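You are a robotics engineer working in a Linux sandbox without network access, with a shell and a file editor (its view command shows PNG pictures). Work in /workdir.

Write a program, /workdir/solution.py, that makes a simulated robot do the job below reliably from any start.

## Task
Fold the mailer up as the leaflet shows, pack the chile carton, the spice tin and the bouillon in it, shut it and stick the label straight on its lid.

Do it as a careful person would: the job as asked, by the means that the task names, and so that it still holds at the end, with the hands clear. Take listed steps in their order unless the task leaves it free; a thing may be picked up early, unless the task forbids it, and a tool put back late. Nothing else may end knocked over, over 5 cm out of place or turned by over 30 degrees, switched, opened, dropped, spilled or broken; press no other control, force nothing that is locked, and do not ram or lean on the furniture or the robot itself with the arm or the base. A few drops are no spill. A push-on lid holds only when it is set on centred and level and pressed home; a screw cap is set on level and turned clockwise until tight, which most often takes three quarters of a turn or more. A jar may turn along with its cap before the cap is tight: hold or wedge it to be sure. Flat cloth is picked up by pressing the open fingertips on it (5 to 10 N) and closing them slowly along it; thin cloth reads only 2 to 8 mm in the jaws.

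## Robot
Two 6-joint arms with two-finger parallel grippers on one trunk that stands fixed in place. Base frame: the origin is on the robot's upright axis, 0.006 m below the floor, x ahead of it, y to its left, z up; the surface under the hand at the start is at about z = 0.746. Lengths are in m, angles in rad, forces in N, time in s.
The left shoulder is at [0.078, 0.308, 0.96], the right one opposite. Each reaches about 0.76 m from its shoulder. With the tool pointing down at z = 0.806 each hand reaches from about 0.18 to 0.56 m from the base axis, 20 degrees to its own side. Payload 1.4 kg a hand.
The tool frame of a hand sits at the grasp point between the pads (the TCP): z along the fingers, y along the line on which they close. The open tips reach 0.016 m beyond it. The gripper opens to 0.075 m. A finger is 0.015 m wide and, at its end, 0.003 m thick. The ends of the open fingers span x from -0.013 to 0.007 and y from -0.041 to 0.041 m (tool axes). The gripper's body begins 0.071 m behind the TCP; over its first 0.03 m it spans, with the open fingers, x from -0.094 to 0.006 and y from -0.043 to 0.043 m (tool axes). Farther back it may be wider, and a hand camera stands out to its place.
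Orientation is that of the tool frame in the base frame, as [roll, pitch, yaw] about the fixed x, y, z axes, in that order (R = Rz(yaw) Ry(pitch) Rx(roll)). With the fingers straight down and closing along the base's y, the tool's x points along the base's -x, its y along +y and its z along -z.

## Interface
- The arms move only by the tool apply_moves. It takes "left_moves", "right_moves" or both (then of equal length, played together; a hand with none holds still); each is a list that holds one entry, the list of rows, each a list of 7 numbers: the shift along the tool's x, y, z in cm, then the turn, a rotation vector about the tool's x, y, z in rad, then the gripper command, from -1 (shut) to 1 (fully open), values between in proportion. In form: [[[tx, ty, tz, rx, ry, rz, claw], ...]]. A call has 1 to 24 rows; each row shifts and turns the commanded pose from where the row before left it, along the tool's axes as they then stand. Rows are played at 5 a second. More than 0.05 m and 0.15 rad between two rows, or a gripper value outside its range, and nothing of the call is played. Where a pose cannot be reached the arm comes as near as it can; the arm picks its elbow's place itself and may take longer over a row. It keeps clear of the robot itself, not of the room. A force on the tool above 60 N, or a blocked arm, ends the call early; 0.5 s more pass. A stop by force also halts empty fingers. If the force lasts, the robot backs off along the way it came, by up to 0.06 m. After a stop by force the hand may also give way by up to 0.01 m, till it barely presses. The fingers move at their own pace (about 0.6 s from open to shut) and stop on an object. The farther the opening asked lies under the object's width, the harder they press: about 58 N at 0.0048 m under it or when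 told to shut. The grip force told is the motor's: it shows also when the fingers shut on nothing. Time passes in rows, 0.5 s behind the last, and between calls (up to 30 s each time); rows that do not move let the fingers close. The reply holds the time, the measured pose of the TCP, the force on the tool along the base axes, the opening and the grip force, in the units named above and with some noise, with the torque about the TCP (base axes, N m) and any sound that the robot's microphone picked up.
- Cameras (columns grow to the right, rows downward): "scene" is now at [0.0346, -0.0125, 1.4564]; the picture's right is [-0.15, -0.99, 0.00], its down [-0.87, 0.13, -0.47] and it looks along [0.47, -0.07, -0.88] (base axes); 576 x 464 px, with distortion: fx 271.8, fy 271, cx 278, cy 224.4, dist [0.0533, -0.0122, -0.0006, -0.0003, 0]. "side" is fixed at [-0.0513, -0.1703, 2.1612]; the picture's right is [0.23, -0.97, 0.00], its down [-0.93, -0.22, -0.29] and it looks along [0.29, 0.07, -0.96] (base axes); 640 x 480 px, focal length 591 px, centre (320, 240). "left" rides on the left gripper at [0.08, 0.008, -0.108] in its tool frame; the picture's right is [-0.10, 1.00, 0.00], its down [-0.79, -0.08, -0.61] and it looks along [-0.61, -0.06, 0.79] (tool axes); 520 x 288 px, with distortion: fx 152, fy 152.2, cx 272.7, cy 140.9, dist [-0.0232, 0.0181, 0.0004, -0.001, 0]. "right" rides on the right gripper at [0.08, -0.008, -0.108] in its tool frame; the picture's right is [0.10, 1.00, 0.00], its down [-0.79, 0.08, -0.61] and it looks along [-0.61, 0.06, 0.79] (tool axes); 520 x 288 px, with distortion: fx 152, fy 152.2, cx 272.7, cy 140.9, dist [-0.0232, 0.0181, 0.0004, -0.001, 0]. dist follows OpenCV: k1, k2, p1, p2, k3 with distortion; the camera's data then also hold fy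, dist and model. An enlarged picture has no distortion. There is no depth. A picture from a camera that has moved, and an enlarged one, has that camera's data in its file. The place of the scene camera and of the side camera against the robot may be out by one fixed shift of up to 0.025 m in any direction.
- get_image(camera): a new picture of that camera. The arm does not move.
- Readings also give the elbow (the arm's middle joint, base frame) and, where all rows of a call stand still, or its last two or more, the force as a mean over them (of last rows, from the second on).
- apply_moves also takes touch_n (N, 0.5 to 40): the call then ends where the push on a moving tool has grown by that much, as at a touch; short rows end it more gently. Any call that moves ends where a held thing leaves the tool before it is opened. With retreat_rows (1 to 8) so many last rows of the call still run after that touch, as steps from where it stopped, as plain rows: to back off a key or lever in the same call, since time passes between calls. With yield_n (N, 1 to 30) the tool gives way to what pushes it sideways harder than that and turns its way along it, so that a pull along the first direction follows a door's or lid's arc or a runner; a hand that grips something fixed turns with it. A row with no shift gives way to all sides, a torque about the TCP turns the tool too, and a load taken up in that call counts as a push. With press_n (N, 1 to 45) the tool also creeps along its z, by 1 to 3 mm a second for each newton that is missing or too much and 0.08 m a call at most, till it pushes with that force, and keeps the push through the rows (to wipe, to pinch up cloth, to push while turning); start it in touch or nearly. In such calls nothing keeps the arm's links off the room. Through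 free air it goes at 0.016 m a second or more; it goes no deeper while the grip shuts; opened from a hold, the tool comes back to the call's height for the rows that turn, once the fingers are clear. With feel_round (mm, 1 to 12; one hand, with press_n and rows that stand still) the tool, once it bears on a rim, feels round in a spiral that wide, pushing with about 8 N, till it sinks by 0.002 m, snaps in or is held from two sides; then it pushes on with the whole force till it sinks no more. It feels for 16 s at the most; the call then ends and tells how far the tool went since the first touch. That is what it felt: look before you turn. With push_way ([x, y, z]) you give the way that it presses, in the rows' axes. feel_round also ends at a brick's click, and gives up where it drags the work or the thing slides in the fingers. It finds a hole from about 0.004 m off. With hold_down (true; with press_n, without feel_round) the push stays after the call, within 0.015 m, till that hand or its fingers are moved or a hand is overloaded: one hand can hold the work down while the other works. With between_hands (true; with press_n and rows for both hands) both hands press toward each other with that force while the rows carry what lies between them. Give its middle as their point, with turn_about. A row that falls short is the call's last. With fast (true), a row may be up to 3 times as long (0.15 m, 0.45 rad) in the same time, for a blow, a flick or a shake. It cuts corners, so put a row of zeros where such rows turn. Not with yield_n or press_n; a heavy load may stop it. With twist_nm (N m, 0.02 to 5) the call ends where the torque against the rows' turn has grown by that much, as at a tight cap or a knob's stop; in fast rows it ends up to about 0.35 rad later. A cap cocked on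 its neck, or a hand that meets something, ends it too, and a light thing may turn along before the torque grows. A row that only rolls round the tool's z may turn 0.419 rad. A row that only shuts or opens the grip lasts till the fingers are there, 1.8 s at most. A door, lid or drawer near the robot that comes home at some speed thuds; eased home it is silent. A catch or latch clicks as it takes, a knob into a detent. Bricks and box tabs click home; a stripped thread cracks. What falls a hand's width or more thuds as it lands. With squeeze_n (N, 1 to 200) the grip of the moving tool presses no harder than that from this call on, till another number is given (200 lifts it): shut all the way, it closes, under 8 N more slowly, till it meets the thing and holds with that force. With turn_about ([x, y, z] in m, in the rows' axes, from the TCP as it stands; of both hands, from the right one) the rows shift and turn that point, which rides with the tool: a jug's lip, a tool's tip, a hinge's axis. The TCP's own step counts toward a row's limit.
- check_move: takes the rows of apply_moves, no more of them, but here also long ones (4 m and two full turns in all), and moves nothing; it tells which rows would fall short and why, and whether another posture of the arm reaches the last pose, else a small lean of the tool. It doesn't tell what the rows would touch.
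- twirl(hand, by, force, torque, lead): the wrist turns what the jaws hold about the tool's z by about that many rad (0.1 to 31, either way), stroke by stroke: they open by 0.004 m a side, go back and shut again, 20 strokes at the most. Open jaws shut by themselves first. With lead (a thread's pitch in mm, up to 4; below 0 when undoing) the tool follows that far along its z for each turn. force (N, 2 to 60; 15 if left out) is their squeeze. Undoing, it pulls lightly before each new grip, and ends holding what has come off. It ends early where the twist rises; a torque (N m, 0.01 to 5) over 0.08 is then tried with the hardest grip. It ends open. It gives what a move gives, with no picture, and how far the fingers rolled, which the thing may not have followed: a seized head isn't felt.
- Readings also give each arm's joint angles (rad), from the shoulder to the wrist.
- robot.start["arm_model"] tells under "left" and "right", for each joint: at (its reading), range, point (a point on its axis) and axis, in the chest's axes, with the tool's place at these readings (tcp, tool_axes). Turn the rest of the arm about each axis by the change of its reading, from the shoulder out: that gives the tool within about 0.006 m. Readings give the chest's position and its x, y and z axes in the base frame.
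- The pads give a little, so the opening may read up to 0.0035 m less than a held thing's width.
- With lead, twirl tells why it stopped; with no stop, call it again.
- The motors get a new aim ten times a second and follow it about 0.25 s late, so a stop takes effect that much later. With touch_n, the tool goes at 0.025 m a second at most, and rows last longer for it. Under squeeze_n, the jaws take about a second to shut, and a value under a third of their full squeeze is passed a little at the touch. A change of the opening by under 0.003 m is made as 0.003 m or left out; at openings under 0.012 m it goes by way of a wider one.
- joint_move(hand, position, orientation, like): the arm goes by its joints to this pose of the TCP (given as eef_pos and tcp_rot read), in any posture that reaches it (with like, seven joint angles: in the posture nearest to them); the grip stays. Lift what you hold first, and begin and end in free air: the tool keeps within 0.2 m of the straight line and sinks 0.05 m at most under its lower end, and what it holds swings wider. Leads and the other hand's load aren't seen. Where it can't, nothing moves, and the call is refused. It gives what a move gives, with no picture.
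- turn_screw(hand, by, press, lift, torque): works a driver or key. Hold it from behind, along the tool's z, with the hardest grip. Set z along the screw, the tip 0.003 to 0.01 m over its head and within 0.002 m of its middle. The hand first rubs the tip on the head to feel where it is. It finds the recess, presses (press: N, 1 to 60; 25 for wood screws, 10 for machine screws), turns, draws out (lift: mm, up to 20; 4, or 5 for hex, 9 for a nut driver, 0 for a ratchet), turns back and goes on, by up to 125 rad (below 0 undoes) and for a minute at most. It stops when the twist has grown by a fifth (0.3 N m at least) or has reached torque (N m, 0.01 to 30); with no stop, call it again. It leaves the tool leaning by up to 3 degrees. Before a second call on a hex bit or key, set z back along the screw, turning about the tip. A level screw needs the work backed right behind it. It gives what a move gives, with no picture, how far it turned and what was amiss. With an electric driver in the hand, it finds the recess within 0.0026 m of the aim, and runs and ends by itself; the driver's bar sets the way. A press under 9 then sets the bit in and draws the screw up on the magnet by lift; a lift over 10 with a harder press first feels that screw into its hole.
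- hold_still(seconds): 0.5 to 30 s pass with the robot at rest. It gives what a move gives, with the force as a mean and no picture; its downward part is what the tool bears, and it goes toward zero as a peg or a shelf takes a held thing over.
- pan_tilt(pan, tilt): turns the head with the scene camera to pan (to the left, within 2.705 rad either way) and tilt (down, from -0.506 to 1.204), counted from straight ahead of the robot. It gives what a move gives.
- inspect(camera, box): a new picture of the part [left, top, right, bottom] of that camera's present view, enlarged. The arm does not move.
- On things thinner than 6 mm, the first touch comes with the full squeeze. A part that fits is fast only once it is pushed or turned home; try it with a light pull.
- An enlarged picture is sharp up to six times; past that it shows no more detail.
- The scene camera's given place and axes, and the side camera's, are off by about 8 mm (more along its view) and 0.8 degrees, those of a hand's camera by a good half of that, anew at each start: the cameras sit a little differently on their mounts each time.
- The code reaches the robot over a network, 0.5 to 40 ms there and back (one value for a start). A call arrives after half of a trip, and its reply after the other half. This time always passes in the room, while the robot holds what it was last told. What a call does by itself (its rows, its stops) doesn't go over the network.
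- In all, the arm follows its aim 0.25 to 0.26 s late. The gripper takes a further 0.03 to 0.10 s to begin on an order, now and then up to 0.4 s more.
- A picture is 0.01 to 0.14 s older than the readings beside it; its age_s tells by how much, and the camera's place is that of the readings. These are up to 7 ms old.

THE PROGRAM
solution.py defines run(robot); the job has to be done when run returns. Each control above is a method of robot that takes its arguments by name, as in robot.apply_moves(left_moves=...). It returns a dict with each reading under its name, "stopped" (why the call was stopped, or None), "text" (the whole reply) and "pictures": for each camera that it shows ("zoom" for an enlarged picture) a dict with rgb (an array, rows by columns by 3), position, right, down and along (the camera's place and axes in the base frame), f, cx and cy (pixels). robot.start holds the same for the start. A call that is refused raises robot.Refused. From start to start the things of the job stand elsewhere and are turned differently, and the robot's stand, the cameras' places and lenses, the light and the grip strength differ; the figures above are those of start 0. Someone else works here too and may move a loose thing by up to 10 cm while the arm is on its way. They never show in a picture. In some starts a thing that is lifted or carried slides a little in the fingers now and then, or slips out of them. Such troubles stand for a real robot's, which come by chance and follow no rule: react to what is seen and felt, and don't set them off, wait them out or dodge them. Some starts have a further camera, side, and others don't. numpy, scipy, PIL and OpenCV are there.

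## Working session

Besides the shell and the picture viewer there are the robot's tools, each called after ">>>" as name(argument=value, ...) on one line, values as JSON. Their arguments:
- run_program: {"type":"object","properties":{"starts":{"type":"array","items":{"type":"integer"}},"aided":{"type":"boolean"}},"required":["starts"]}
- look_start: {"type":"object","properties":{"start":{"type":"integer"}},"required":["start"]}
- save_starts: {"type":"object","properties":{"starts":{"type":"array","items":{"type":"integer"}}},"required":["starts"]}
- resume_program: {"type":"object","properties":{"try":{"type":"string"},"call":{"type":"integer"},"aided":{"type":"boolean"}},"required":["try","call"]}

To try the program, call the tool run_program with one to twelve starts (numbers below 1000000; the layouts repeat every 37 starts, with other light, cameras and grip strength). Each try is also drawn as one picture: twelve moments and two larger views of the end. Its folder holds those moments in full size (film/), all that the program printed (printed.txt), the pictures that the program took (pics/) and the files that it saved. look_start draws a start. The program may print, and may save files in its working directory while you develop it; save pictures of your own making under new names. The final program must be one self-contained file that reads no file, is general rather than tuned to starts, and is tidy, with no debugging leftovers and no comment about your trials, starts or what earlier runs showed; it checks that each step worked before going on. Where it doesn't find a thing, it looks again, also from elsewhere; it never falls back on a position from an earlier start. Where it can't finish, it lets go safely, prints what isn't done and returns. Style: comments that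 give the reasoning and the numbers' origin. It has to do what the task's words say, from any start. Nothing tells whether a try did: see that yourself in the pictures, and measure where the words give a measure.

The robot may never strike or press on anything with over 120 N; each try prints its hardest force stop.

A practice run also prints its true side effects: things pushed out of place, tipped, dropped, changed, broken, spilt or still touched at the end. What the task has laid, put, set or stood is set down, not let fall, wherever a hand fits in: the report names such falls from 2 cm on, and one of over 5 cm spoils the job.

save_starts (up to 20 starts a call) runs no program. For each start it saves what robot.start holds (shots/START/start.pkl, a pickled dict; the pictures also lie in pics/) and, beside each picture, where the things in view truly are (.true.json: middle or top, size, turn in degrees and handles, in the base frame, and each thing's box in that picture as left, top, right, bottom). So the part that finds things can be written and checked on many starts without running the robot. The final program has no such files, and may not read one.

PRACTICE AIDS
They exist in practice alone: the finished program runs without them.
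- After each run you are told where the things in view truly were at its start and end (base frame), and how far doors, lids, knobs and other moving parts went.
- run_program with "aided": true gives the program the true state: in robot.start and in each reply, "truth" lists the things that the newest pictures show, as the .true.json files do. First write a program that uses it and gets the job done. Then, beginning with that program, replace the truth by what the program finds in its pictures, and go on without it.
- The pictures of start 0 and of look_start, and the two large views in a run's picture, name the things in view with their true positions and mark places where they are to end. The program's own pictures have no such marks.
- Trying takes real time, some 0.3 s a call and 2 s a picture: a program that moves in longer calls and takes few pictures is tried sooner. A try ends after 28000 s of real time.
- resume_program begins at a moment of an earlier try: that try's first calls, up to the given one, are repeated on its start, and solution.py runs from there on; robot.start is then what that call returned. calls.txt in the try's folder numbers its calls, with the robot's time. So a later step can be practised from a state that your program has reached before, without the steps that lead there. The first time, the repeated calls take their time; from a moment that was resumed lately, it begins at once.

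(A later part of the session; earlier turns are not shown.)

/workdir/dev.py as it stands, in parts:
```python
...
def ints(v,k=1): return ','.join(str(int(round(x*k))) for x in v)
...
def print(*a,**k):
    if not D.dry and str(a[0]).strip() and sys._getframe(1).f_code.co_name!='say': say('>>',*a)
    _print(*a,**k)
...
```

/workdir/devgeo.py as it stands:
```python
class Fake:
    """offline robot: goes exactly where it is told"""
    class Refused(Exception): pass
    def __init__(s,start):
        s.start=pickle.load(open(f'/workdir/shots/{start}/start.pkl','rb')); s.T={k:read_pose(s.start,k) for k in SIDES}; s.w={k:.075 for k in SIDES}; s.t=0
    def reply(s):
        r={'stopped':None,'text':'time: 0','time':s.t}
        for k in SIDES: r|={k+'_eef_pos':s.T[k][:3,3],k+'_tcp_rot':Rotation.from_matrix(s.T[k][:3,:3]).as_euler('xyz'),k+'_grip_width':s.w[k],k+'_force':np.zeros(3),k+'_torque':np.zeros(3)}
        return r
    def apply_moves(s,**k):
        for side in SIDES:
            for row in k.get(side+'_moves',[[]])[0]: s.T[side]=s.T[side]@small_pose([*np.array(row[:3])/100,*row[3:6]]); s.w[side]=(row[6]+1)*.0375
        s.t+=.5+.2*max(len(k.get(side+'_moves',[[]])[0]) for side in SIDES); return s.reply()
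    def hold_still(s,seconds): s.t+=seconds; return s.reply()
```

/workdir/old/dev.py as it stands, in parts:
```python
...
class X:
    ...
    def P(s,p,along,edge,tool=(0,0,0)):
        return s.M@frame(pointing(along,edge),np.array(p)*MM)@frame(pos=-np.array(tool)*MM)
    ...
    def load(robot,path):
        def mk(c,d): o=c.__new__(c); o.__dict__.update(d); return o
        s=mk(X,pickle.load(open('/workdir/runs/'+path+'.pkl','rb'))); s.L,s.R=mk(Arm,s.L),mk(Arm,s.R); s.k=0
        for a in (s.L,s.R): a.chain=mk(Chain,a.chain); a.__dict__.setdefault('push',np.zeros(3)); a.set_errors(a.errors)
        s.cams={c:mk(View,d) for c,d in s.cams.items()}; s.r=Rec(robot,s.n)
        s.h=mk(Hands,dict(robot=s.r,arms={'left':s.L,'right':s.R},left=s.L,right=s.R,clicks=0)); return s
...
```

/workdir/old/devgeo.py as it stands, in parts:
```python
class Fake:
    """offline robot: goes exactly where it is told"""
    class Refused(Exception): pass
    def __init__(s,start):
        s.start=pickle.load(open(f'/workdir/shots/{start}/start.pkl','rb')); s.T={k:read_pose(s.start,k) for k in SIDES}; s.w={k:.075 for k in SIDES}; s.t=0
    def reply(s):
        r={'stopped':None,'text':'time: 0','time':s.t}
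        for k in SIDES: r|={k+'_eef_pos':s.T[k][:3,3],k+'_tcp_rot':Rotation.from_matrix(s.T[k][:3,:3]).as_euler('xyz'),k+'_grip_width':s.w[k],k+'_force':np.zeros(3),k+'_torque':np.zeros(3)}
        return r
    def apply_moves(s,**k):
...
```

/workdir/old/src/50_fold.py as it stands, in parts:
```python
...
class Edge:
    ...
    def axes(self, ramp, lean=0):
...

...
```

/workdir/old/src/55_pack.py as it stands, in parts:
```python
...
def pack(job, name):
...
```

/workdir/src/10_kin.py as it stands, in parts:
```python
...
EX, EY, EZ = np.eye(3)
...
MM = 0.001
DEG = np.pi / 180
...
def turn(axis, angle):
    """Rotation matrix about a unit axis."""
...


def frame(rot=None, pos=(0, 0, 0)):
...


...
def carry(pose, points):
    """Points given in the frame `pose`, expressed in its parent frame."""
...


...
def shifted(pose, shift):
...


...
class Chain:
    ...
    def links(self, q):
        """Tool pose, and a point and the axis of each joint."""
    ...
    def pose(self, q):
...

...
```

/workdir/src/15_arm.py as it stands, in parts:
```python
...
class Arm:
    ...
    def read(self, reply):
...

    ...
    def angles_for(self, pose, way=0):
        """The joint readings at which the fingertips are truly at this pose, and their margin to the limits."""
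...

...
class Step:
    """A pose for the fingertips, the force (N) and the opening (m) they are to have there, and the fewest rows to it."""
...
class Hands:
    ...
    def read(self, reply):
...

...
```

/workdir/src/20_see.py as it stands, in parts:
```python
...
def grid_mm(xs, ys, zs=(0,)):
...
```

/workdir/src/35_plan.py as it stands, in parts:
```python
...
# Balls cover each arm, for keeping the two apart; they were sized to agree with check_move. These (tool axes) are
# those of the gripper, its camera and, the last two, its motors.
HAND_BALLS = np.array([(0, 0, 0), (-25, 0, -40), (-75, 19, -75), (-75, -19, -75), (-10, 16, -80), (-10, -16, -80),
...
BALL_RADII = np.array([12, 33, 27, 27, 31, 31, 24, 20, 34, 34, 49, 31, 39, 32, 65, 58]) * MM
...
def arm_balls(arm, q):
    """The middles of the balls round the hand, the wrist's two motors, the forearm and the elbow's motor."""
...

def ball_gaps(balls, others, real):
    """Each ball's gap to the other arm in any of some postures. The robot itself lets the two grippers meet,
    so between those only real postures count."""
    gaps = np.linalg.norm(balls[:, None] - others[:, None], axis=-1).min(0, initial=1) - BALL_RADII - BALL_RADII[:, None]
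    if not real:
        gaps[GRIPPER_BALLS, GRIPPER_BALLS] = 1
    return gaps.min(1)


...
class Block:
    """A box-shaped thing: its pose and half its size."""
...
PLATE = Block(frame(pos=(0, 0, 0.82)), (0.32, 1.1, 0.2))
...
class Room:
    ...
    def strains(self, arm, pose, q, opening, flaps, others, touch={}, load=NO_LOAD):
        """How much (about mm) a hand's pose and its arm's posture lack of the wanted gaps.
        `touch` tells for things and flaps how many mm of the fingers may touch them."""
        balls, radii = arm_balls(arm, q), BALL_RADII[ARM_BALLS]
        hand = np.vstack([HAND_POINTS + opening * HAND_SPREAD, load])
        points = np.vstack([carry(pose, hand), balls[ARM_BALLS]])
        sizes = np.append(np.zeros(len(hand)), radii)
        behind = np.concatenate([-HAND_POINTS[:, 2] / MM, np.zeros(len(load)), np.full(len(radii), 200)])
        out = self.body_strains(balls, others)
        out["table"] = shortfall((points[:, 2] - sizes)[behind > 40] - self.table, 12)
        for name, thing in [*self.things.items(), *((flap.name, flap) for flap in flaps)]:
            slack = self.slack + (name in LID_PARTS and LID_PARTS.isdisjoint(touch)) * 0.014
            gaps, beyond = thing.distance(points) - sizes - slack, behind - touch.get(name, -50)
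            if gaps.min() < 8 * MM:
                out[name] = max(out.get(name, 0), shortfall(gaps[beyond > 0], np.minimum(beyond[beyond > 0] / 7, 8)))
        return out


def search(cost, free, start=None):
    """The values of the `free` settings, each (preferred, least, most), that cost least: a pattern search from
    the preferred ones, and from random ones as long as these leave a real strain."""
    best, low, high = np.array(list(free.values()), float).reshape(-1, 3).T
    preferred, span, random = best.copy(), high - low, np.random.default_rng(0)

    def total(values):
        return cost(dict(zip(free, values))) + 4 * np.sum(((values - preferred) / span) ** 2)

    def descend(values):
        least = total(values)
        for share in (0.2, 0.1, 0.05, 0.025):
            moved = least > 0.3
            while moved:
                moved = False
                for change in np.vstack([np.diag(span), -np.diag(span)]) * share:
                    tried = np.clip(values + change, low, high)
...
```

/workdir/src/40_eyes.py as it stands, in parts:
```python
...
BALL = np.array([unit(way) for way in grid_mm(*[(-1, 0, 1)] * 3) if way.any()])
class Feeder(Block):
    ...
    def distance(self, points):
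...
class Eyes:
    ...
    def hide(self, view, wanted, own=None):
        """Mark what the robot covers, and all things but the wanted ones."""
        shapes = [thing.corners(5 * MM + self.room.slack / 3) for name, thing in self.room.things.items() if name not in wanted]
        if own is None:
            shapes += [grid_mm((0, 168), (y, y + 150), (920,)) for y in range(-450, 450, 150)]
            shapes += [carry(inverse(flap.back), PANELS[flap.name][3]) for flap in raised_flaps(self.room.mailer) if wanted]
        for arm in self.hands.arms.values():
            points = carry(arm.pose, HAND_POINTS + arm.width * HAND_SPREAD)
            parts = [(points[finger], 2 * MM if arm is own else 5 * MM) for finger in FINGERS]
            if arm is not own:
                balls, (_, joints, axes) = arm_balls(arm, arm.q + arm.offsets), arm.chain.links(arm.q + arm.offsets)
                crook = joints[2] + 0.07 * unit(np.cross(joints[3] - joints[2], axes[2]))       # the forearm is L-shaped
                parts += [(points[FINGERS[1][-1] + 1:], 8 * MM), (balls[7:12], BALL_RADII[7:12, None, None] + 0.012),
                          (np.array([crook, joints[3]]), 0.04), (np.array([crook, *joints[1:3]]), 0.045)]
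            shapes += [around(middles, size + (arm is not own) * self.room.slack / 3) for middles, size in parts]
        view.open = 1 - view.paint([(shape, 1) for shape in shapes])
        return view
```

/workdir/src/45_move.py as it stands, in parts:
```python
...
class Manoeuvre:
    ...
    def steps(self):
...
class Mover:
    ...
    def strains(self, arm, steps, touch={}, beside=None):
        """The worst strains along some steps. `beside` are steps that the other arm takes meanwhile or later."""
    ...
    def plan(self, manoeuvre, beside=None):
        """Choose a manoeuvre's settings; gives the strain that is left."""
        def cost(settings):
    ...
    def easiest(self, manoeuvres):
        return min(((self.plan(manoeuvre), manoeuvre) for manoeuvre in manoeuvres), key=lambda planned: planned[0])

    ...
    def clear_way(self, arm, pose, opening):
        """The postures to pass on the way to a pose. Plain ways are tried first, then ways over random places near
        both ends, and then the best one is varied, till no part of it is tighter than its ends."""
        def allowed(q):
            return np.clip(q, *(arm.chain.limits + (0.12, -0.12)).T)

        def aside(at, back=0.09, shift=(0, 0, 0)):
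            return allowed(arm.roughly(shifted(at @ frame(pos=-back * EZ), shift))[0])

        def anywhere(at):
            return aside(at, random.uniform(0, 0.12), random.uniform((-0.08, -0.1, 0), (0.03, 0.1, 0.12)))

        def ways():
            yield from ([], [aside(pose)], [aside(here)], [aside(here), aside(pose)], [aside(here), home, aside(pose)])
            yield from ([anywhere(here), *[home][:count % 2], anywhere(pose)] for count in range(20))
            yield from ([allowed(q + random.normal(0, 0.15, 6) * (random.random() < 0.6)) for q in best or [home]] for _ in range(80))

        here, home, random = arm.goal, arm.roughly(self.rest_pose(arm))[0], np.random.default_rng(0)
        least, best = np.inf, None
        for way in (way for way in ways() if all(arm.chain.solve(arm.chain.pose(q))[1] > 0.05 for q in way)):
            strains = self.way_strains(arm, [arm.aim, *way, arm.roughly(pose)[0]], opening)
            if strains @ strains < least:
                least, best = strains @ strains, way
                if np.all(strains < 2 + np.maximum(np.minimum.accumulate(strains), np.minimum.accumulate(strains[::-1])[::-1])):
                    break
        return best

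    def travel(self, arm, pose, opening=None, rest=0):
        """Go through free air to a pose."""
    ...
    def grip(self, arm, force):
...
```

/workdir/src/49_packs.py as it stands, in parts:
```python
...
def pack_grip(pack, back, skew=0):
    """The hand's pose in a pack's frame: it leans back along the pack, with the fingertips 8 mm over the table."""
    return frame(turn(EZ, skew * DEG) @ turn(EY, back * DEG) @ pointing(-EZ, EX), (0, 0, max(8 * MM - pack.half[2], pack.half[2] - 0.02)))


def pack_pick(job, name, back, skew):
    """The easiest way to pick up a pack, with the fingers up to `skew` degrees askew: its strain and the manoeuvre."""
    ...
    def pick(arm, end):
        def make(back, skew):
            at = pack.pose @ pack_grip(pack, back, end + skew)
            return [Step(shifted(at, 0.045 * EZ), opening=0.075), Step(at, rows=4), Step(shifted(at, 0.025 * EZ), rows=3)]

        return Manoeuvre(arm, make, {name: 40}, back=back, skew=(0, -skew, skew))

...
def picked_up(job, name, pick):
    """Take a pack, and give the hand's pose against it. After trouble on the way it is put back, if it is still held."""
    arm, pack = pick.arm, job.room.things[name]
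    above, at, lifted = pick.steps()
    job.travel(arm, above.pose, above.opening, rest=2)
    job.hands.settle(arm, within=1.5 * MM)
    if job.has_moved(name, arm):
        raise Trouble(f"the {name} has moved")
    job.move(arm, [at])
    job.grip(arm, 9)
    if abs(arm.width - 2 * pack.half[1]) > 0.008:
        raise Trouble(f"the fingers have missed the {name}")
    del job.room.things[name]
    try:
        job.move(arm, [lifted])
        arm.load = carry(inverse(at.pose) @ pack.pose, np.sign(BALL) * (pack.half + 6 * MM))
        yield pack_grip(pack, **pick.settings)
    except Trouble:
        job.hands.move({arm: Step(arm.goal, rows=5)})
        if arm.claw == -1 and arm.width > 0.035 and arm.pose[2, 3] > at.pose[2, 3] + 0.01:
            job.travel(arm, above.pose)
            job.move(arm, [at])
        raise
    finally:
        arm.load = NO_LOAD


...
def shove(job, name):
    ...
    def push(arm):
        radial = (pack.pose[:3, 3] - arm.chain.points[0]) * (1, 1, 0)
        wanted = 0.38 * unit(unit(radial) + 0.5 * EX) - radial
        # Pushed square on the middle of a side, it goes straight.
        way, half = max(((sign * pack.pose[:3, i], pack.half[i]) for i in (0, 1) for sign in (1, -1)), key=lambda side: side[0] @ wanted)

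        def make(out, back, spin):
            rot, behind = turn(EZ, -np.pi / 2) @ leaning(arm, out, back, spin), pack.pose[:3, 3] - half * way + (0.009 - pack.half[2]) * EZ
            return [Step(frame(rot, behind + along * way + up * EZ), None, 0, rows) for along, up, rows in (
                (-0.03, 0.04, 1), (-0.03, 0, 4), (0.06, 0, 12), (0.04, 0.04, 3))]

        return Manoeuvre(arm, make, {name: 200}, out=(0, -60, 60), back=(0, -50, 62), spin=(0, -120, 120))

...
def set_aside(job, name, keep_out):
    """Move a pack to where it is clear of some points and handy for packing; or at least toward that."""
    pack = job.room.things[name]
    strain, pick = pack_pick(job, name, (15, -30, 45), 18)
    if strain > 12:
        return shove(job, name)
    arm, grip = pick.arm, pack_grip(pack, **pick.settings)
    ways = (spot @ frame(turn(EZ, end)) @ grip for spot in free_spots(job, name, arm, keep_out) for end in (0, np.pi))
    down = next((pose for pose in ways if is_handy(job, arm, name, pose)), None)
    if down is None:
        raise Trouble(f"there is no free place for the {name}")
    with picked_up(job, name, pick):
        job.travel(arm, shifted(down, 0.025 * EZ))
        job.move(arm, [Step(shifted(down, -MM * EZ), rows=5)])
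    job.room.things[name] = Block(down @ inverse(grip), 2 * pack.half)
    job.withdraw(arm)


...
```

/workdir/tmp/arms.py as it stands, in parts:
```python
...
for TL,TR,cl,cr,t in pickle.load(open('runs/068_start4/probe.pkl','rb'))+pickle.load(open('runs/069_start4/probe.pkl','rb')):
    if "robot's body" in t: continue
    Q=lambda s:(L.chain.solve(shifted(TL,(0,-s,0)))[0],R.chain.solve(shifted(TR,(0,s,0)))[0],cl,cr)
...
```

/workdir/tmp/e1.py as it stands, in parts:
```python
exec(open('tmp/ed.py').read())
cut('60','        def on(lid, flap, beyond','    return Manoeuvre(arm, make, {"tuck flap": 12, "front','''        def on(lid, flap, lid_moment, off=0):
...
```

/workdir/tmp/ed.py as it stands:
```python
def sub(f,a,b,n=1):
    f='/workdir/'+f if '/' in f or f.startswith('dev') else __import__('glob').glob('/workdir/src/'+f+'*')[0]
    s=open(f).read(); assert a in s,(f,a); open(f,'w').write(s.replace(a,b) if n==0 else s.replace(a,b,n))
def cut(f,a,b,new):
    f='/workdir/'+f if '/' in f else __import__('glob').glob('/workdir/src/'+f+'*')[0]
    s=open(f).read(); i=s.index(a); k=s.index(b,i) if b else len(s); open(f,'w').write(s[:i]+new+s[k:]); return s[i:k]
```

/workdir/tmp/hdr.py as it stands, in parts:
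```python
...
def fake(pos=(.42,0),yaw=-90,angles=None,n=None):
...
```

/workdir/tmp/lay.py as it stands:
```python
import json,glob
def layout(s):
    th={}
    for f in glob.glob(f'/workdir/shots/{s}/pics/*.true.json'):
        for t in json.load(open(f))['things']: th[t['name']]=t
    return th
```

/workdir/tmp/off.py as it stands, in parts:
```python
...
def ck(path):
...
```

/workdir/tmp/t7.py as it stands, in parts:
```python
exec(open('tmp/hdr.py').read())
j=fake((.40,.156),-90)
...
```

```bash
cd /workdir && cat > tmp/t10.py <<'E'
exec(open('tmp/hdr.py').read())
import collections,re
j=fake(); L=pickle.load(open('runs/073_start31/plate.pkl','rb'))
print(*[(k[:110],v) for k,v in collections.Counter(re.sub(r'[-\d.]+','',t)[:110] for *_,t in L).most_common(5)],sep='\n')
y=np.array(["robot's body" in t for *_,t in L]); ok=np.array(['short' not in t or "robot's body" in t for *_,t in L])
B=np.array([arm_balls(j.hands.arms[s],q) for s,q,c,t in L]); C=np.array([c for s,q,c,t in L])
thin=Block(frame(pos=(0,0,.91)),(.32,1.1,.02)); G=(thin.distance(B)-BALL_RADII)*1000
print(y.sum(),ok.sum())
for k in range(12):
    m=(G.argmin(1)==k)&ok
    if m.sum()>5: print(k,m.sum(),'refused gaps',ints(np.percentile(G[m&y,k],(0,50,90,100))) if (m&y).any() else '-','free',ints(np.percentile(G[m&~y,k],(0,10,50))) if (m&~y).any() else '')
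for i in np.flatnonzero(y&(G.min(1)>19))[:14]: k=G[i].argmin(); print(k,round(G[i,k]),C[i],ints(B[i,k],1000),ints(L[i][1],1/DEG))
E
python3 tmp/t10.py
```

```text
('every row is in reach', 690)
("left hand would fall short: row  (row : the arm would meet the robot's body; short by  m and  rad; no clear po", 107)
("right hand would fall short: row  (row : the arm would meet the robot's body; short by  m and  rad; no clear p", 90)
("right hand would fall short: row  (row : the arm would meet the robot's body; short by  m and  rad; another po", 11)
("left hand would fall short: row  (row : the arm would meet the robot's body; short by  m and  rad; another pos", 2)
210 900
2 73 refused gaps -4,15,23,27 free -3,6,32
3 66 refused gaps -5,-1,19,32 free -4,4,28
4 63 refused gaps -5,9,40,53 free -4,-1,33
5 81 refused gaps -4,12,21,49 free -4,3,35
6 444 refused gaps -5,7,29,50 free -5,1,23
7 58 refused gaps -4,5,14,38 free -4,-1,13
8 47 refused gaps -5,0,25,41 free -5,-2,13
9 53 refused gaps -3,5,24,39 free -5,-1,16
10 13 refused gaps 7,22,37,37 free -4,-3,12
10 37 1.0 213,-472,988 -48,20,145,-19,110,12
8 41 -1.0 193,500,833 -54,52,118,67,109,69
10 23 1.0 206,-160,976 44,19,152,-15,49,-7
5 49 1.0 234,-36,870 44,50,97,68,52,62
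6 24 1.0 155,-443,852 -46,24,134,19,61,-27
8 20 1.0 211,361,882 -27,24,147,45,66,-80
8 25 -1.0 208,-253,866 19,30,146,46,97,-81
8 25 1.0 219,-41,898 65,42,99,50,86,-65
6 24 1.0 198,279,949 -16,36,131,55,81,24
2 24 -1.0 175,-82,852 58,39,112,69,101,-62
6 29 -1.0 189,-18,964 46,34,116,40,55,82
6 50 -1.0 198,229,837 -12,42,136,49,112,70
4 34 1.0 195,340,845 -16,28,140,46,107,66
5 20 1.0 208,-217,882 17,30,130,63,85,75
```

```bash
cd /workdir && cat > tmp/t11.py <<'E'
exec(open('tmp/hdr.py').read())
from scipy.optimize import minimize
j=fake(); L=pickle.load(open('runs/073_start31/plate.pkl','rb'))
y=np.array(["robot's body" in t for *_,t in L]); A_=j.hands.arms
B=np.array([arm_balls(A_[s],q) for s,q,c,t in L])[:,:12]; Q=np.array([q for s,q,c,t in L]); TT=np.array([A_[s].chain.pose(q) for s,q,c,t in L])
# which tool points are never inside a grown plate when free, but are when refused
G=grid_mm(range(-130,131,10),range(-70,71,10),range(-220,21,10)); W=np.einsum('nij,kj->nki',TT[:,:3,:3],G)+TT[:,None,:3,3]
for edge,zc,hz in ((.16,.91,.01),(.16,.90,.02),(.15,.91,.01),(.17,.91,.01)):
    d=Block(frame(pos=(0,0,zc)),(2*edge,1.1,2*hz)).distance(W)*1000; r=np.sort(d[~y],0)[3]; hit=(d<r)[y]; left=np.ones(y.sum(),bool); o=[]
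    for _ in range(7):
        k=hit[left].sum(0).argmax(); o.append(f'({ints(G[k],1000)})r{r[k]:.0f}:{hit[left,k].sum()}'); left&=~hit[:,k]
    print(edge,zc,hz,*o,'left',left.sum())
thin=Block(frame(pos=(0,0,.91)),(.32,1.1,.02)); g=(thin.distance(B)-BALL_RADII[:12])*1000; k=g.argmin(1); P=B[np.arange(len(B)),k]; g=g.min(1)
for lo in np.arange(0,.75,.08):
    m=(np.abs(P[:,1])>lo)&(np.abs(P[:,1])<lo+.08); print(f'{lo:.2f}',*[f'{(y&m&(g>a)&(g<=b)).sum()}/{(m&(g>a)&(g<=b)).sum()}' for a,b in ((-9,3),(3,10),(10,17),(17,25),(25,35),(35,60))])
E
python3 tmp/t11.py
```

```text
0.16 0.91 0.01 (20,60,-120)r1:24 (50,10,-220)r18:21 (-40,0,-110)r41:17 (70,10,20)r47:15 (70,10,-170)r-3:14 (-80,40,-140)r11:10 (-10,-70,-70)r1:10 left 99
0.16 0.9 0.02 (-20,-10,-100)r34:29 (50,10,-220)r18:20 (-70,30,-100)r20:18 (20,70,-110)r-11:16 (-10,-70,-40)r-1:14 (110,0,20)r2:14 (110,0,-170)r-13:12 left 87
0.15 0.91 0.01 (30,-20,-200)r18:21 (-50,-10,-100)r46:17 (20,70,-120)r-1:16 (-70,60,-130)r6:15 (110,0,10)r15:14 (70,20,-170)r-2:13 (-10,-70,-50)r11:11 left 103
0.17 0.91 0.01 (10,-10,-180)r10:23 (-60,40,-140)r9:17 (-30,-10,-130)r23:15 (70,10,10)r40:14 (60,40,-90)r-7:13 (60,-50,-150)r-3:11 (-10,-60,-60)r4:10 left 107
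0.00 13/26 11/26 6/17 2/16 5/20 1/28
0.08 12/22 2/13 11/23 7/19 2/14 3/32
0.16 15/20 6/15 6/17 4/11 1/11 1/35
0.24 10/20 7/15 9/18 4/18 5/24 3/26
0.32 14/22 8/18 3/13 4/16 1/14 2/26
0.40 7/22 6/18 4/11 5/10 0/12 3/21
0.48 2/23 0/16 1/12 1/16 0/16 1/34
0.56 1/14 0/5 1/12 0/14 0/21 0/28
0.64 0/0 0/0 0/0 0/0 0/0 0/0
0.72 0/0 0/0 0/0 0/0 0/0 0/0
```

```bash
cd /workdir && cat > tmp/t11.py <<'E'
exec(open('tmp/hdr.py').read())
j=fake(); L=pickle.load(open('runs/073_start31/plate.pkl','rb'))
y=np.array(["robot's body" in t for *_,t in L]); A_=j.hands.arms
B=np.array([arm_balls(A_[s],q) for s,q,c,t in L])[:,:12]
G=grid_mm(range(0,231,10),range(-560,561,10),range(820,981,10))
d=np.array([(np.linalg.norm(G[:,None]-b,axis=-1)-BALL_RADII[:12]).min(1) for b in B],np.float32)*1000
r=np.sort(d[~y],0)[1]; hit=(d<r)[y]; left=np.ones(y.sum(),bool); o=[]
for _ in range(14):
    k=hit[left].sum(0).argmax(); o.append(f'({ints(G[k],1000)})r{r[k]:.0f}:{hit[left,k].sum()}'); left&=~hit[:,k]
print(*o,'left',left.sum())
E
python3 tmp/t11.py
```

```text
(0,-180,820)r168:53 (50,20,820)r119:42 (10,290,820)r146:41 (0,-300,820)r167:19 (90,370,820)r71:14 (80,190,820)r86:9 (120,-430,820)r34:8 (100,-70,820)r69:6 (170,440,840)r5:6 (100,130,820)r67:3 (60,270,820)r103:2 (90,-360,820)r79:2 (110,320,820)r56:2 (190,-500,970)r-6:2 left 1
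```

```bash
cd /workdir && sed -i 's/^G=grid_mm.*/G=grid_mm(range(-150,151,15),range(-510,511,15),range(600,900,15))/' tmp/t11.py && cat >> tmp/t11.py <<'E'
g=(PLATE.distance(B)-BALL_RADII[:12])*1000
for k in range(11):
    m=g.argmin(1)==k
    if (m&y).any() and (m&~y).any(): print(k,m.sum(),'refused',ints(np.percentile(g[m&y,k],(50,90,100))),'free',ints(np.percentile(g[m&~y,k],(0,5,20))))
E
python3 tmp/t11.py
```

```text
(-150,-165,765)r319:64 (-150,270,675)r339:59 (15,30,795)r154:25 (0,-300,810)r167:16 (45,360,780)r122:9 (105,-60,825)r64:9 (135,-450,840)r11:8 (105,195,825)r64:7 (105,135,825)r61:3 (45,285,810)r119:2 (90,-360,795)r79:2 (135,405,825)r28:2 (-150,-210,720)r328:1 (-150,210,855)r265:1 left 2
0 173 refused -19,-1,4 free -38,-26,-2
1 34 refused -11,-5,-4 free -41,-37,-2
2 86 refused -22,-6,-3 free -19,-5,3
3 78 refused -23,-9,-5 free -30,-16,1
4 38 refused -11,-7,-4 free -24,-8,1
5 48 refused -16,-11,-9 free -16,-6,5
6 402 refused -49,-15,11 free -78,-38,0
7 15 refused 5,10,12 free -34,-16,-1
```

```bash
cd /workdir && cat > tmp/t9.py <<'E'
exec(open('tmp/off.py').read())
def say(*a,**k): pass
j=ck('072_start5/sides')
for c in (0,10,15):
    j.room.caution=c*MM; s,m=pack_pick(j,'bouillon',(15,-30,45),18); a=m.arm; q=a.angles_for(m.steps()[0].pose)[0]; B=arm_balls(a,q)
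    print(c,round(s),ints(m.settings.values()),ints(q,1/DEG),ints(PLATE.distance(B)-BALL_RADII,1000),ints(a.offsets,1/DEG),ints(a.trim,1/DEG))
E
python3 tmp/t9.py; grep -h "robot's body" runs/072_start5/log.txt | sed -n '3p' | cut -c100-400; python3 - <<'E'
import json,glob
for f in sorted(glob.glob('/workdir/runs/072_start5/pics/*right.json'))[-3:]: d=json.load(open(f)); print(f[-15:],d['position'])
E
```

```text
0 0 -21,0 5,6,151,33,108,-65 38,30,37,73,18,48,31,37,47,60,92,127,127,187,236,245 0,0,0,-2,1,-3 0,0,0,0,0,0
10 1 -30,-4 10,16,146,37,115,-54 39,35,46,81,25,55,40,46,58,69,98,137,127,181,227,236 0,0,0,-2,1,-3 0,0,0,0,0,0
15 6 -30,-4 10,16,146,37,115,-54 39,35,46,81,25,55,40,46,58,69,98,137,127,181,227,236 0,0,0,-2,1,-3 0,0,0,0,0,0
 would meet the robot's body; short by 0.004 m and 0.035 rad)
/616_right.json [0.2151, -0.366, 1.0674]
/626_right.json [0.2157, -0.3641, 1.0666]
/636_right.json [0.2176, -0.3634, 1.0665]
```

```bash
cd /workdir && cat > tmp/t9.py <<'E'
exec(open('tmp/off.py').read())
def say(*a,**k): pass
j=ck('072_start5/sides')
def own(a,q):
    B=arm_balls(a,q)[:12]; P=a.chain.links(q)[1]; U=np.linspace(P[1],P[2],12); g=np.linalg.norm(B[:,None]-U,axis=-1)-BALL_RADII[:12,None]; k=np.unravel_index(g.argmin(),g.shape); return round(g.min()*1000),int(k[0]),int(k[1]),round((PLATE.distance(B)-BALL_RADII[:12]).min()*1000)
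s,m=pack_pick(j,'bouillon',(15,-30,45),18); a=m.arm; T=m.steps()[0].pose; w=j.clear_way(a,T,.075); print('vias',[ints(q,1/DEG) for q in w])
W=[a.aim,*w,a.angles_for(T)[0]]
for p,q in zip(W,W[1:]): print(*[own(a,x) for x in np.linspace(p,q,6)])
s,m=pack_pick(j,'chile carton',(29,26,46),6); print(own(m.arm,m.arm.angles_for(m.steps()[0].pose)[0]))
L=pickle.load(open('runs/073_start31/plate.pkl','rb')); R=[(own(j.hands.arms[s],q),"body" in t) for s,q,c,t in L]
print('free',sorted(r for r,y in R if not y)[:10]); print('ref',sorted(r for r,y in R if y and r[3]>-3))
E
python3 tmp/t9.py
```

```text
vias []
(108, 6, 6, 127) (114, 6, 4, 111) (122, 6, 3, 86) (131, 6, 2, 62) (138, 4, 0, 44) (123, 10, 3, 18)
(121, 3, 0, 14)
free [(46, 6, 0, 7), (47, 6, 0, 6), (49, 10, 1, 8), (49, 10, 1, 12), (52, 10, 1, 9), (53, 10, 1, -41), (58, 6, 0, 2), (59, 10, 1, 26), (62, 6, 0, 8), (62, 6, 2, 7)]
ref [(16, 6, 0, -2), (35, 6, 0, 12), (59, 6, 2, -1), (69, 6, 2, -2), (112, 10, 3, 4), (116, 6, 1, 1), (117, 5, 0, 0), (131, 6, 6, 2), (135, 6, 4, 2), (140, 10, 4, 11), (145, 10, 4, -2), (151, 6, 0, 2), (154, 5, 0, -1), (164, 6, 3, -1), (172, 10, 6, 4), (197, 10, 9, 4), (203, 10, 11, -2), (203, 10, 11, 1), (203, 10, 11, 3)]
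```

```bash
cd /workdir && python3 - <<'E'
exec(open('tmp/ed.py').read())
cut('35','# those of the gripper, its camera','def ball_gaps','''# those of the two fingers, the gripper's body, its camera and, the last two, its motors.
HAND_BALLS = np.array([(0, 1, 0), (0, -1, 0), (-25, 1, -40), (-25, -1, -40), (-75, 19, -75), (-75, -19, -75), (-10, 16, -80),
                       (-10, -16, -80), (86, 0, -125), (36, 0, -120), (-44, 0, -130), (-45, 0, -175)]) * MM
BALL_SPREAD = np.outer([1, -1] * 3 + [0] * 6, EY / 2)
BALL_RADII = np.array([11, 11, 32, 32, 27, 27, 31, 31, 24, 20, 34, 34, 49, 31, 39, 32, 65, 58]) * MM
GRIPPER_BALLS, ARM_BALLS = slice(10), slice(10, None)


def arm_balls(arm, q, opening=0):
    """The middles of the balls round the hand, the wrist's two motors, the forearm and the elbow's motor."""
    tool, (_, _, elbow, pitch, yaw, _), axes = arm.chain.links(q)
    forearm = turn(axes[2], 0.24) @ (elbow - pitch)     # it runs past the elbow, 60 mm off its axis
    return np.vstack([carry(tool, HAND_BALLS + opening * BALL_SPREAD), pitch, yaw + 0.85 * (yaw - carry(tool, arm.chain.wrist)),
                      pitch + np.outer((0.19, 0.48, 0.86), forearm), elbow - 0.03 * axes[2]])


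''')
sub('35','balls, radii = arm_balls(arm, q), BALL','balls, radii = arm_balls(arm, q, opening), BALL')
sub('40','balls[7:12], BALL_RADII[7:12, None','balls[9:14], BALL_RADII[9:14, None')
sub('35','''def search(cost, free, start=None):''','''def reluctance(free, settings):
    """A small cost for settings that are not the preferred ones."""
    return 4 * sum(((settings[name] - preferred) / (most - least)) ** 2 for name, (preferred, least, most) in free.items())


def search(cost, free, start=None):''')
sub('35','''    preferred, span, random = best.copy(), high - low, np.random.default_rng(0)

    def total(values):
        return cost(dict(zip(free, values))) + 4 * np.sum(((values - preferred) / span) ** 2)
''','''    span, random = high - low, np.random.default_rng(0)

    def total(values):
        settings = dict(zip(free, values))
        return cost(settings) + reluctance(free, settings)
''')
sub('35','    best, low, high = np.array(list(free','    preferred, low, high = np.array(list(free')
sub('45','''        return min(((self.plan(manoeuvre), manoeuvre) for manoeuvre in manoeuvres), key=lambda planned: planned[0])''',
'''        strains = {manoeuvre: self.plan(manoeuvre) for manoeuvre in manoeuvres}
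        best = min(strains, key=lambda manoeuvre: strains[manoeuvre] + reluctance(manoeuvre.free, manoeuvre.settings))
        return strains[best], best''')
sub('45','''            yield from ([], [aside(pose)], [aside(here)], [aside(here), aside(pose)], [aside(here), home, aside(pose)])''',
'''            over = [aside(end, 0, (max(here[2, 3], pose[2, 3]) + 0.025 - end[2, 3]) * EZ) for end in (here, pose)]
            yield from ([], over, [aside(pose)], [aside(here)], [aside(here), aside(pose)], [aside(here), home, aside(pose)])''')
sub('45','''            if strains @ strains < least:
                least, best = strains @ strains, way
                if np.all(strains < 2 + np.maximum(np.minimum.accumulate(strains), np.minimum.accumulate(strains[::-1])[::-1])):
                    break
        return best''','''            if np.all(strains < 2 + np.maximum(np.minimum.accumulate(strains), np.minimum.accumulate(strains[::-1])[::-1])):
                return way
            if strains @ strains + 5 * len(strains) < least:
                least, best = strains @ strains + 5 * len(strains), way
        return best''')
f='src/49_packs.py'
sub(f,'fingertips 8 mm over','fingertips 6 mm over'); sub(f,'(0, 0, max(8 * MM - pack.half[2], pack.half[2] - 0.02))','(0, 0, 6 * MM - pack.half[2])')
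sub(f,'''        def make(back, skew):''','''        def make(back, skew, opening):''')
sub(f,'Step(shifted(at, 0.045 * EZ), opening=0.075), Step(at, rows=4)','Step(shifted(at, 0.045 * EZ), opening=opening), Step(at, rows=4)')
sub(f,'skew=(0, -skew, skew))','skew=(0, -skew, skew), opening=(0.075, 2 * pack.half[1] + 0.016, 0.075))')
sub(f,'job.grip(arm, 9)','job.grip(arm, 15)'); sub(f,'(15, -30, 45), 18)','(15, -30, 45), 10)')
sub(f,'''        def make(out, back, spin):
            rot, behind''','''        def make(gap, out, back, spin):
            rot, behind''')
sub(f,'(-0.03, 0.04, 1), (-0.03, 0, 4)','(-gap, 0.04, 1), (-gap, 0, 4)')
sub(f,'{name: 200}, out=(0, -60, 60)','{name: 200}, gap=(0.03, 0.01, 0.03), out=(0, -60, 60)')
E
./lq 3 352 420 | grep -v "recheck\|insist\| look" | head -36
```

```text
360 hold r-33,-12,3 e3,0,2 f2,0,3 | MAI414,-7,743/-92/0
361 hold r-33,-12,3 e5,-7,-6 f2,0,22 | MAI414,-6,743/-92/0
365 go l-221,-3,2 e1,0,1 f-1,0,2 | Lt-0.0 Li-0.0
366 go l-218,-3,2 e0,0,1 f-5,-1,2 w33.5/2 |
367 go l-219,-3,6 e1,-1,0 f-5,0,-1 w33.5/2 |
368 go l-219,-3,8 e2,-1,-1 f-3,0,-2 w33.5/2 | Lo1.6
369 go l-219,-3,1 e1,2,2 f-6,-2,4 w33.7/3 | Lo0.0
372 play l-158,-3,151 e4,2,5 f1,0,-1 |
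384 hold r-6,-14,3 e1,-1,2 f0,0,2 |
385 hold r-6,-14,3 e4,-8,-6 f1,1,21 |
389 go l-222,-3,2 e2,0,3 f-1,0,3 |
390 go l-218,-3,4 e1,0,1 f-5,0,-1 w33.5/2 |
391 go l-218,-3,9 e20,0,3 f0,0,-2 |
392 go l-218,-3,3 e22,-1,4 f0,-2,0 |
395 play l-157,-3,153 e4,5,11 f0,0,-1 |
407 hold r-12,-12,3 e2,1,2 f0,1,2 |
408 hold r-12,-12,3 e5,-6,-6 f1,0,21 |
412 go l-223,-3,2 e3,0,3 f-1,0,2 |
413 go l-218,-3,4 e20,-2,5 f-2,0,-1 |
414 go l-218,-3,8 e20,-1,3 f-1,1,-2 |
415 go l-218,-3,11 e21,-2,3 f0,0,-2 |
416 go l-218,-3,3 e27,1,5 f1,-1,1 |
419 play l-157,-3,153 e5,4,10 f1,0,-1 |
```

```bash
cd /workdir && cat > pr <<'E'
#!/usr/bin/env python3
# ./pr RUN : one line for each prise
import sys,glob,re
for f in sorted(glob.glob(f'/workdir/runs/{sys.argv[1]}_*/log.txt')):
    o=[]
    for l in open(f):
        m=re.match(r'(\d+) (\w+) ([lr])(-?\d+),(-?\d+),(-?\d+) e(-?\d+),(-?\d+),(-?\d+) f(-?\d+),(-?\d+),(-?\d+)',l)
        if not m: continue
        g=m.groups(); v=list(map(int,g[3:])); ang=''.join(re.findall(r' (?:F|[LR]o)(-?[\d.]+)',l))
        if g[1]=='go':
            front=abs(v[0])<100
            if not o: o=[f.split('start')[1][:-8]+'@'+g[0],'F' if front else g[2]]
            o.append(f"{v[2]+v[5]}/{v[4] if front else v[3]*(1 if g[2]=='l' else -1)}"+(f'[{ang}]' if ang else ''))
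        elif o and g[1]=='play': o.append(f'P{ang}' if ang else '.')
        elif o: print(*o); o=[]
E
chmod +x pr; ./pr 072
```

```text
1@151 F 3/-4 4/1 3/2 4/2 7/2[1.9] 4/2 . P6 P18 . P22 P55
1@302 r 4/-1 5/2 5/2 8/2 11/2[2.6] 4/2[0.3] P49
1@361 l 4/-2 3/2 6/2 8/2[2.2] 3/0[0.5] P57
11@131 F 4/-3 4/1 4/2 7/2[2.0] 4/2 . P8 P20 . P23 P49
11@280 r 4/-1 4/2 5/1 7/1[1.7] 9/2 4/2[0.3] P49
11@334 l 4/0 4/1 6/1 8/1[1.7] 9/1 4/2[0.4] P54
13@214 F 3/-1 4/0 4/2 6/2[2.7] 4/1[1.1] . P7 P21 . P25 P49 P86
13@345 r 4/-1 3/-2 7/7 8/7 4/3 P92
13@425 l 4/-1 4/3 6/2 9/3[2.8] 3/2[0.3] P52
2@154 F 2/-2 2/-3 4/6 5/5 3/-1 . P7 P0.0
2@178 F 2/-3 3/2 4/3 4/3 5/3[1.1] 3/-4 . P7 P20 . P32 P76
3@163 F 3/-2 4/2 5/2 5/2 6/2[1.5] 7/2 4/2 . P6 P16 P19 . P64
3@313 r 4/-1 4/2 6/2 8/2[1.8] 4/3[0.7] P48
3@365 l 3/1 3/0 6/1 7/2[1.6] 3/1[0.0] .
3@389 l 5/2 5/1 12/20 7/22 .
3@412 l 5/3 9/20 11/20 14/21 8/27 .
3@436 l 6/4 9/21 12/21 15/21 7/27 .
3@460 l 5/4 8/21 11/21 14/21 8/26 .
3@484 l 3/4 3/0 6/2[1.1] 8/1 5/2[0.0] .
4@176 F 3/-4 4/1 4/1 5/1[1.1] 6/1[2.1] 4/2[1.1] . P8 P20 P22 . P48 P86
4@309 r 3/1 3/-1 6/6 9/6[2.0] 3/4[0.6] P49
4@390 l 2/-1 1/1 5/1[1.7] 6/1 7/2 1/1[0.5] P50
5@149 F 2/-2 3/3 4/3 5/3[2.2] 6/3 7/3[3.3] 3/3[0.9] . P8 P21 . P39 P87
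5@283 r 4/-2 5/3 6/3 8/3 9/3[2.2] 5/3[0.5] P49
5@364 l 3/0 3/-1 3/2 8/2[2.2] 3/0[0.4] P58
7@190 F 3/-2 4/2 4/2 4/2[1.0] 7/2[2.7] 3/2[1.1] . P9 P22 . . P40 P87
8@184 F 2/-3 2/-1 5/4[1.2] 3/3 . P9 P21 . P34 . . P85
9@151 F 3/-4 4/2 5/3 6/3[1.3] 8/3[2.9] 4/3[1.2] . P8 P20 . P35 P82
9@285 r 4/1 5/3 5/3 6/3 10/3[2.2] 5/3[0.5] P49
9@340 l 3/0 4/2 4/2 7/2[1.8] 9/2 3/2[0.5] P60
```

```bash
cd /workdir && ./lq 1 155 190 | grep -v "recheck\|insist\| look" | head -16; ./lq 13 217 235 | grep -v "recheck\|insist\| look" | head -8;  ./lq 3 168 180 | grep -v "recheck\|insist\| look" | head -8
```

```text
155 go r26,-111,10 e-1,2,-3 f0,-2,-2 | F1.9
156 go r26,-111,1 e1,2,3 f2,-7,3 w37.1/2 |
157 play r26,-111,7 e3,2,2 f-1,-3,1 w37.1/2 |
158 play r26,-109,17 e2,0,-4 f0,-5,-3 w37.1/2 | F6
159 play r26,-101,31 e2,-5,-4 f0,-6,-5 w37.4/3 | F18
160 play r26,-101,31 e2,-4,-2 f0,-7,-5 w37.4/3 |
161 play r26,-101,31 e2,-3,0 f0,-8,-4 w37.4/4 | F22
162 play r26,-90,42 e2,8,14 f-2,-6,1 w37.1/3 | F55
>> While trying to fold the front wall: the right fingers have slipped off.
175 hold l2,28,3 e0,-6,1 f-1,-1,2 | MAI407,19,745/-87/0
176 hold l2,28,3 e-5,-12,-11 f-2,1,30 | MAI407,19,744/-87/0
184 play r26,-76,50 e1,-1,-2 f0,0,1 | F85 Lfe-6 Rfe-6
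== front_wall call 190 t286 cpu20
217 go r26,-111,7 e1,2,-1 f-1,-2,-3 w37.4/2 | F2.7
218 go r26,-111,1 e-1,1,3 f2,-7,1 w37.4/2 | F1.1
219 play r26,-111,7 e1,1,1 f-1,-3,-1 w37.4/2 |
220 play r26,-109,18 e0,-1,-3 f0,-5,-4 w37.4/3 | F7
221 play r26,-102,31 e0,-4,-1 f0,-6,-5 w37.7/3 | F21
222 play r26,-102,31 e1,-3,0 f0,-7,-4 w37.7/4 |
223 play r26,-102,31 e1,-2,3 f0,-6,-4 w37.7/3 | F25
224 play r26,-91,42 e1,2,13 f-2,-7,2 w37.7/4 | F49
168 go r26,-111,10 e1,2,-3 f0,-3,-3 |
169 go r26,-111,1 e1,2,3 f1,-7,3 w37.4/2 |
170 play r26,-111,7 e4,2,2 f-2,-3,1 w37.4/2 |
171 play r26,-109,18 e2,1,-3 f0,-6,-3 w37.6/3 | MAI422,1,743/-86/0 F6
172 play r26,-101,32 e3,-4,-5 f0,-6,-5 w37.6/3 | F16
173 play r26,-101,32 e3,-3,-2 f0,-6,-5 w37.6/4 | F19
174 play r26,-101,32 e3,-3,-1 f1,-7,-4 w37.6/4 |
175 play r26,-90,42 e-3,20,14 f-1,-4,-2 w37.4/3 | MAI423,1,743/-86/0 F64
```

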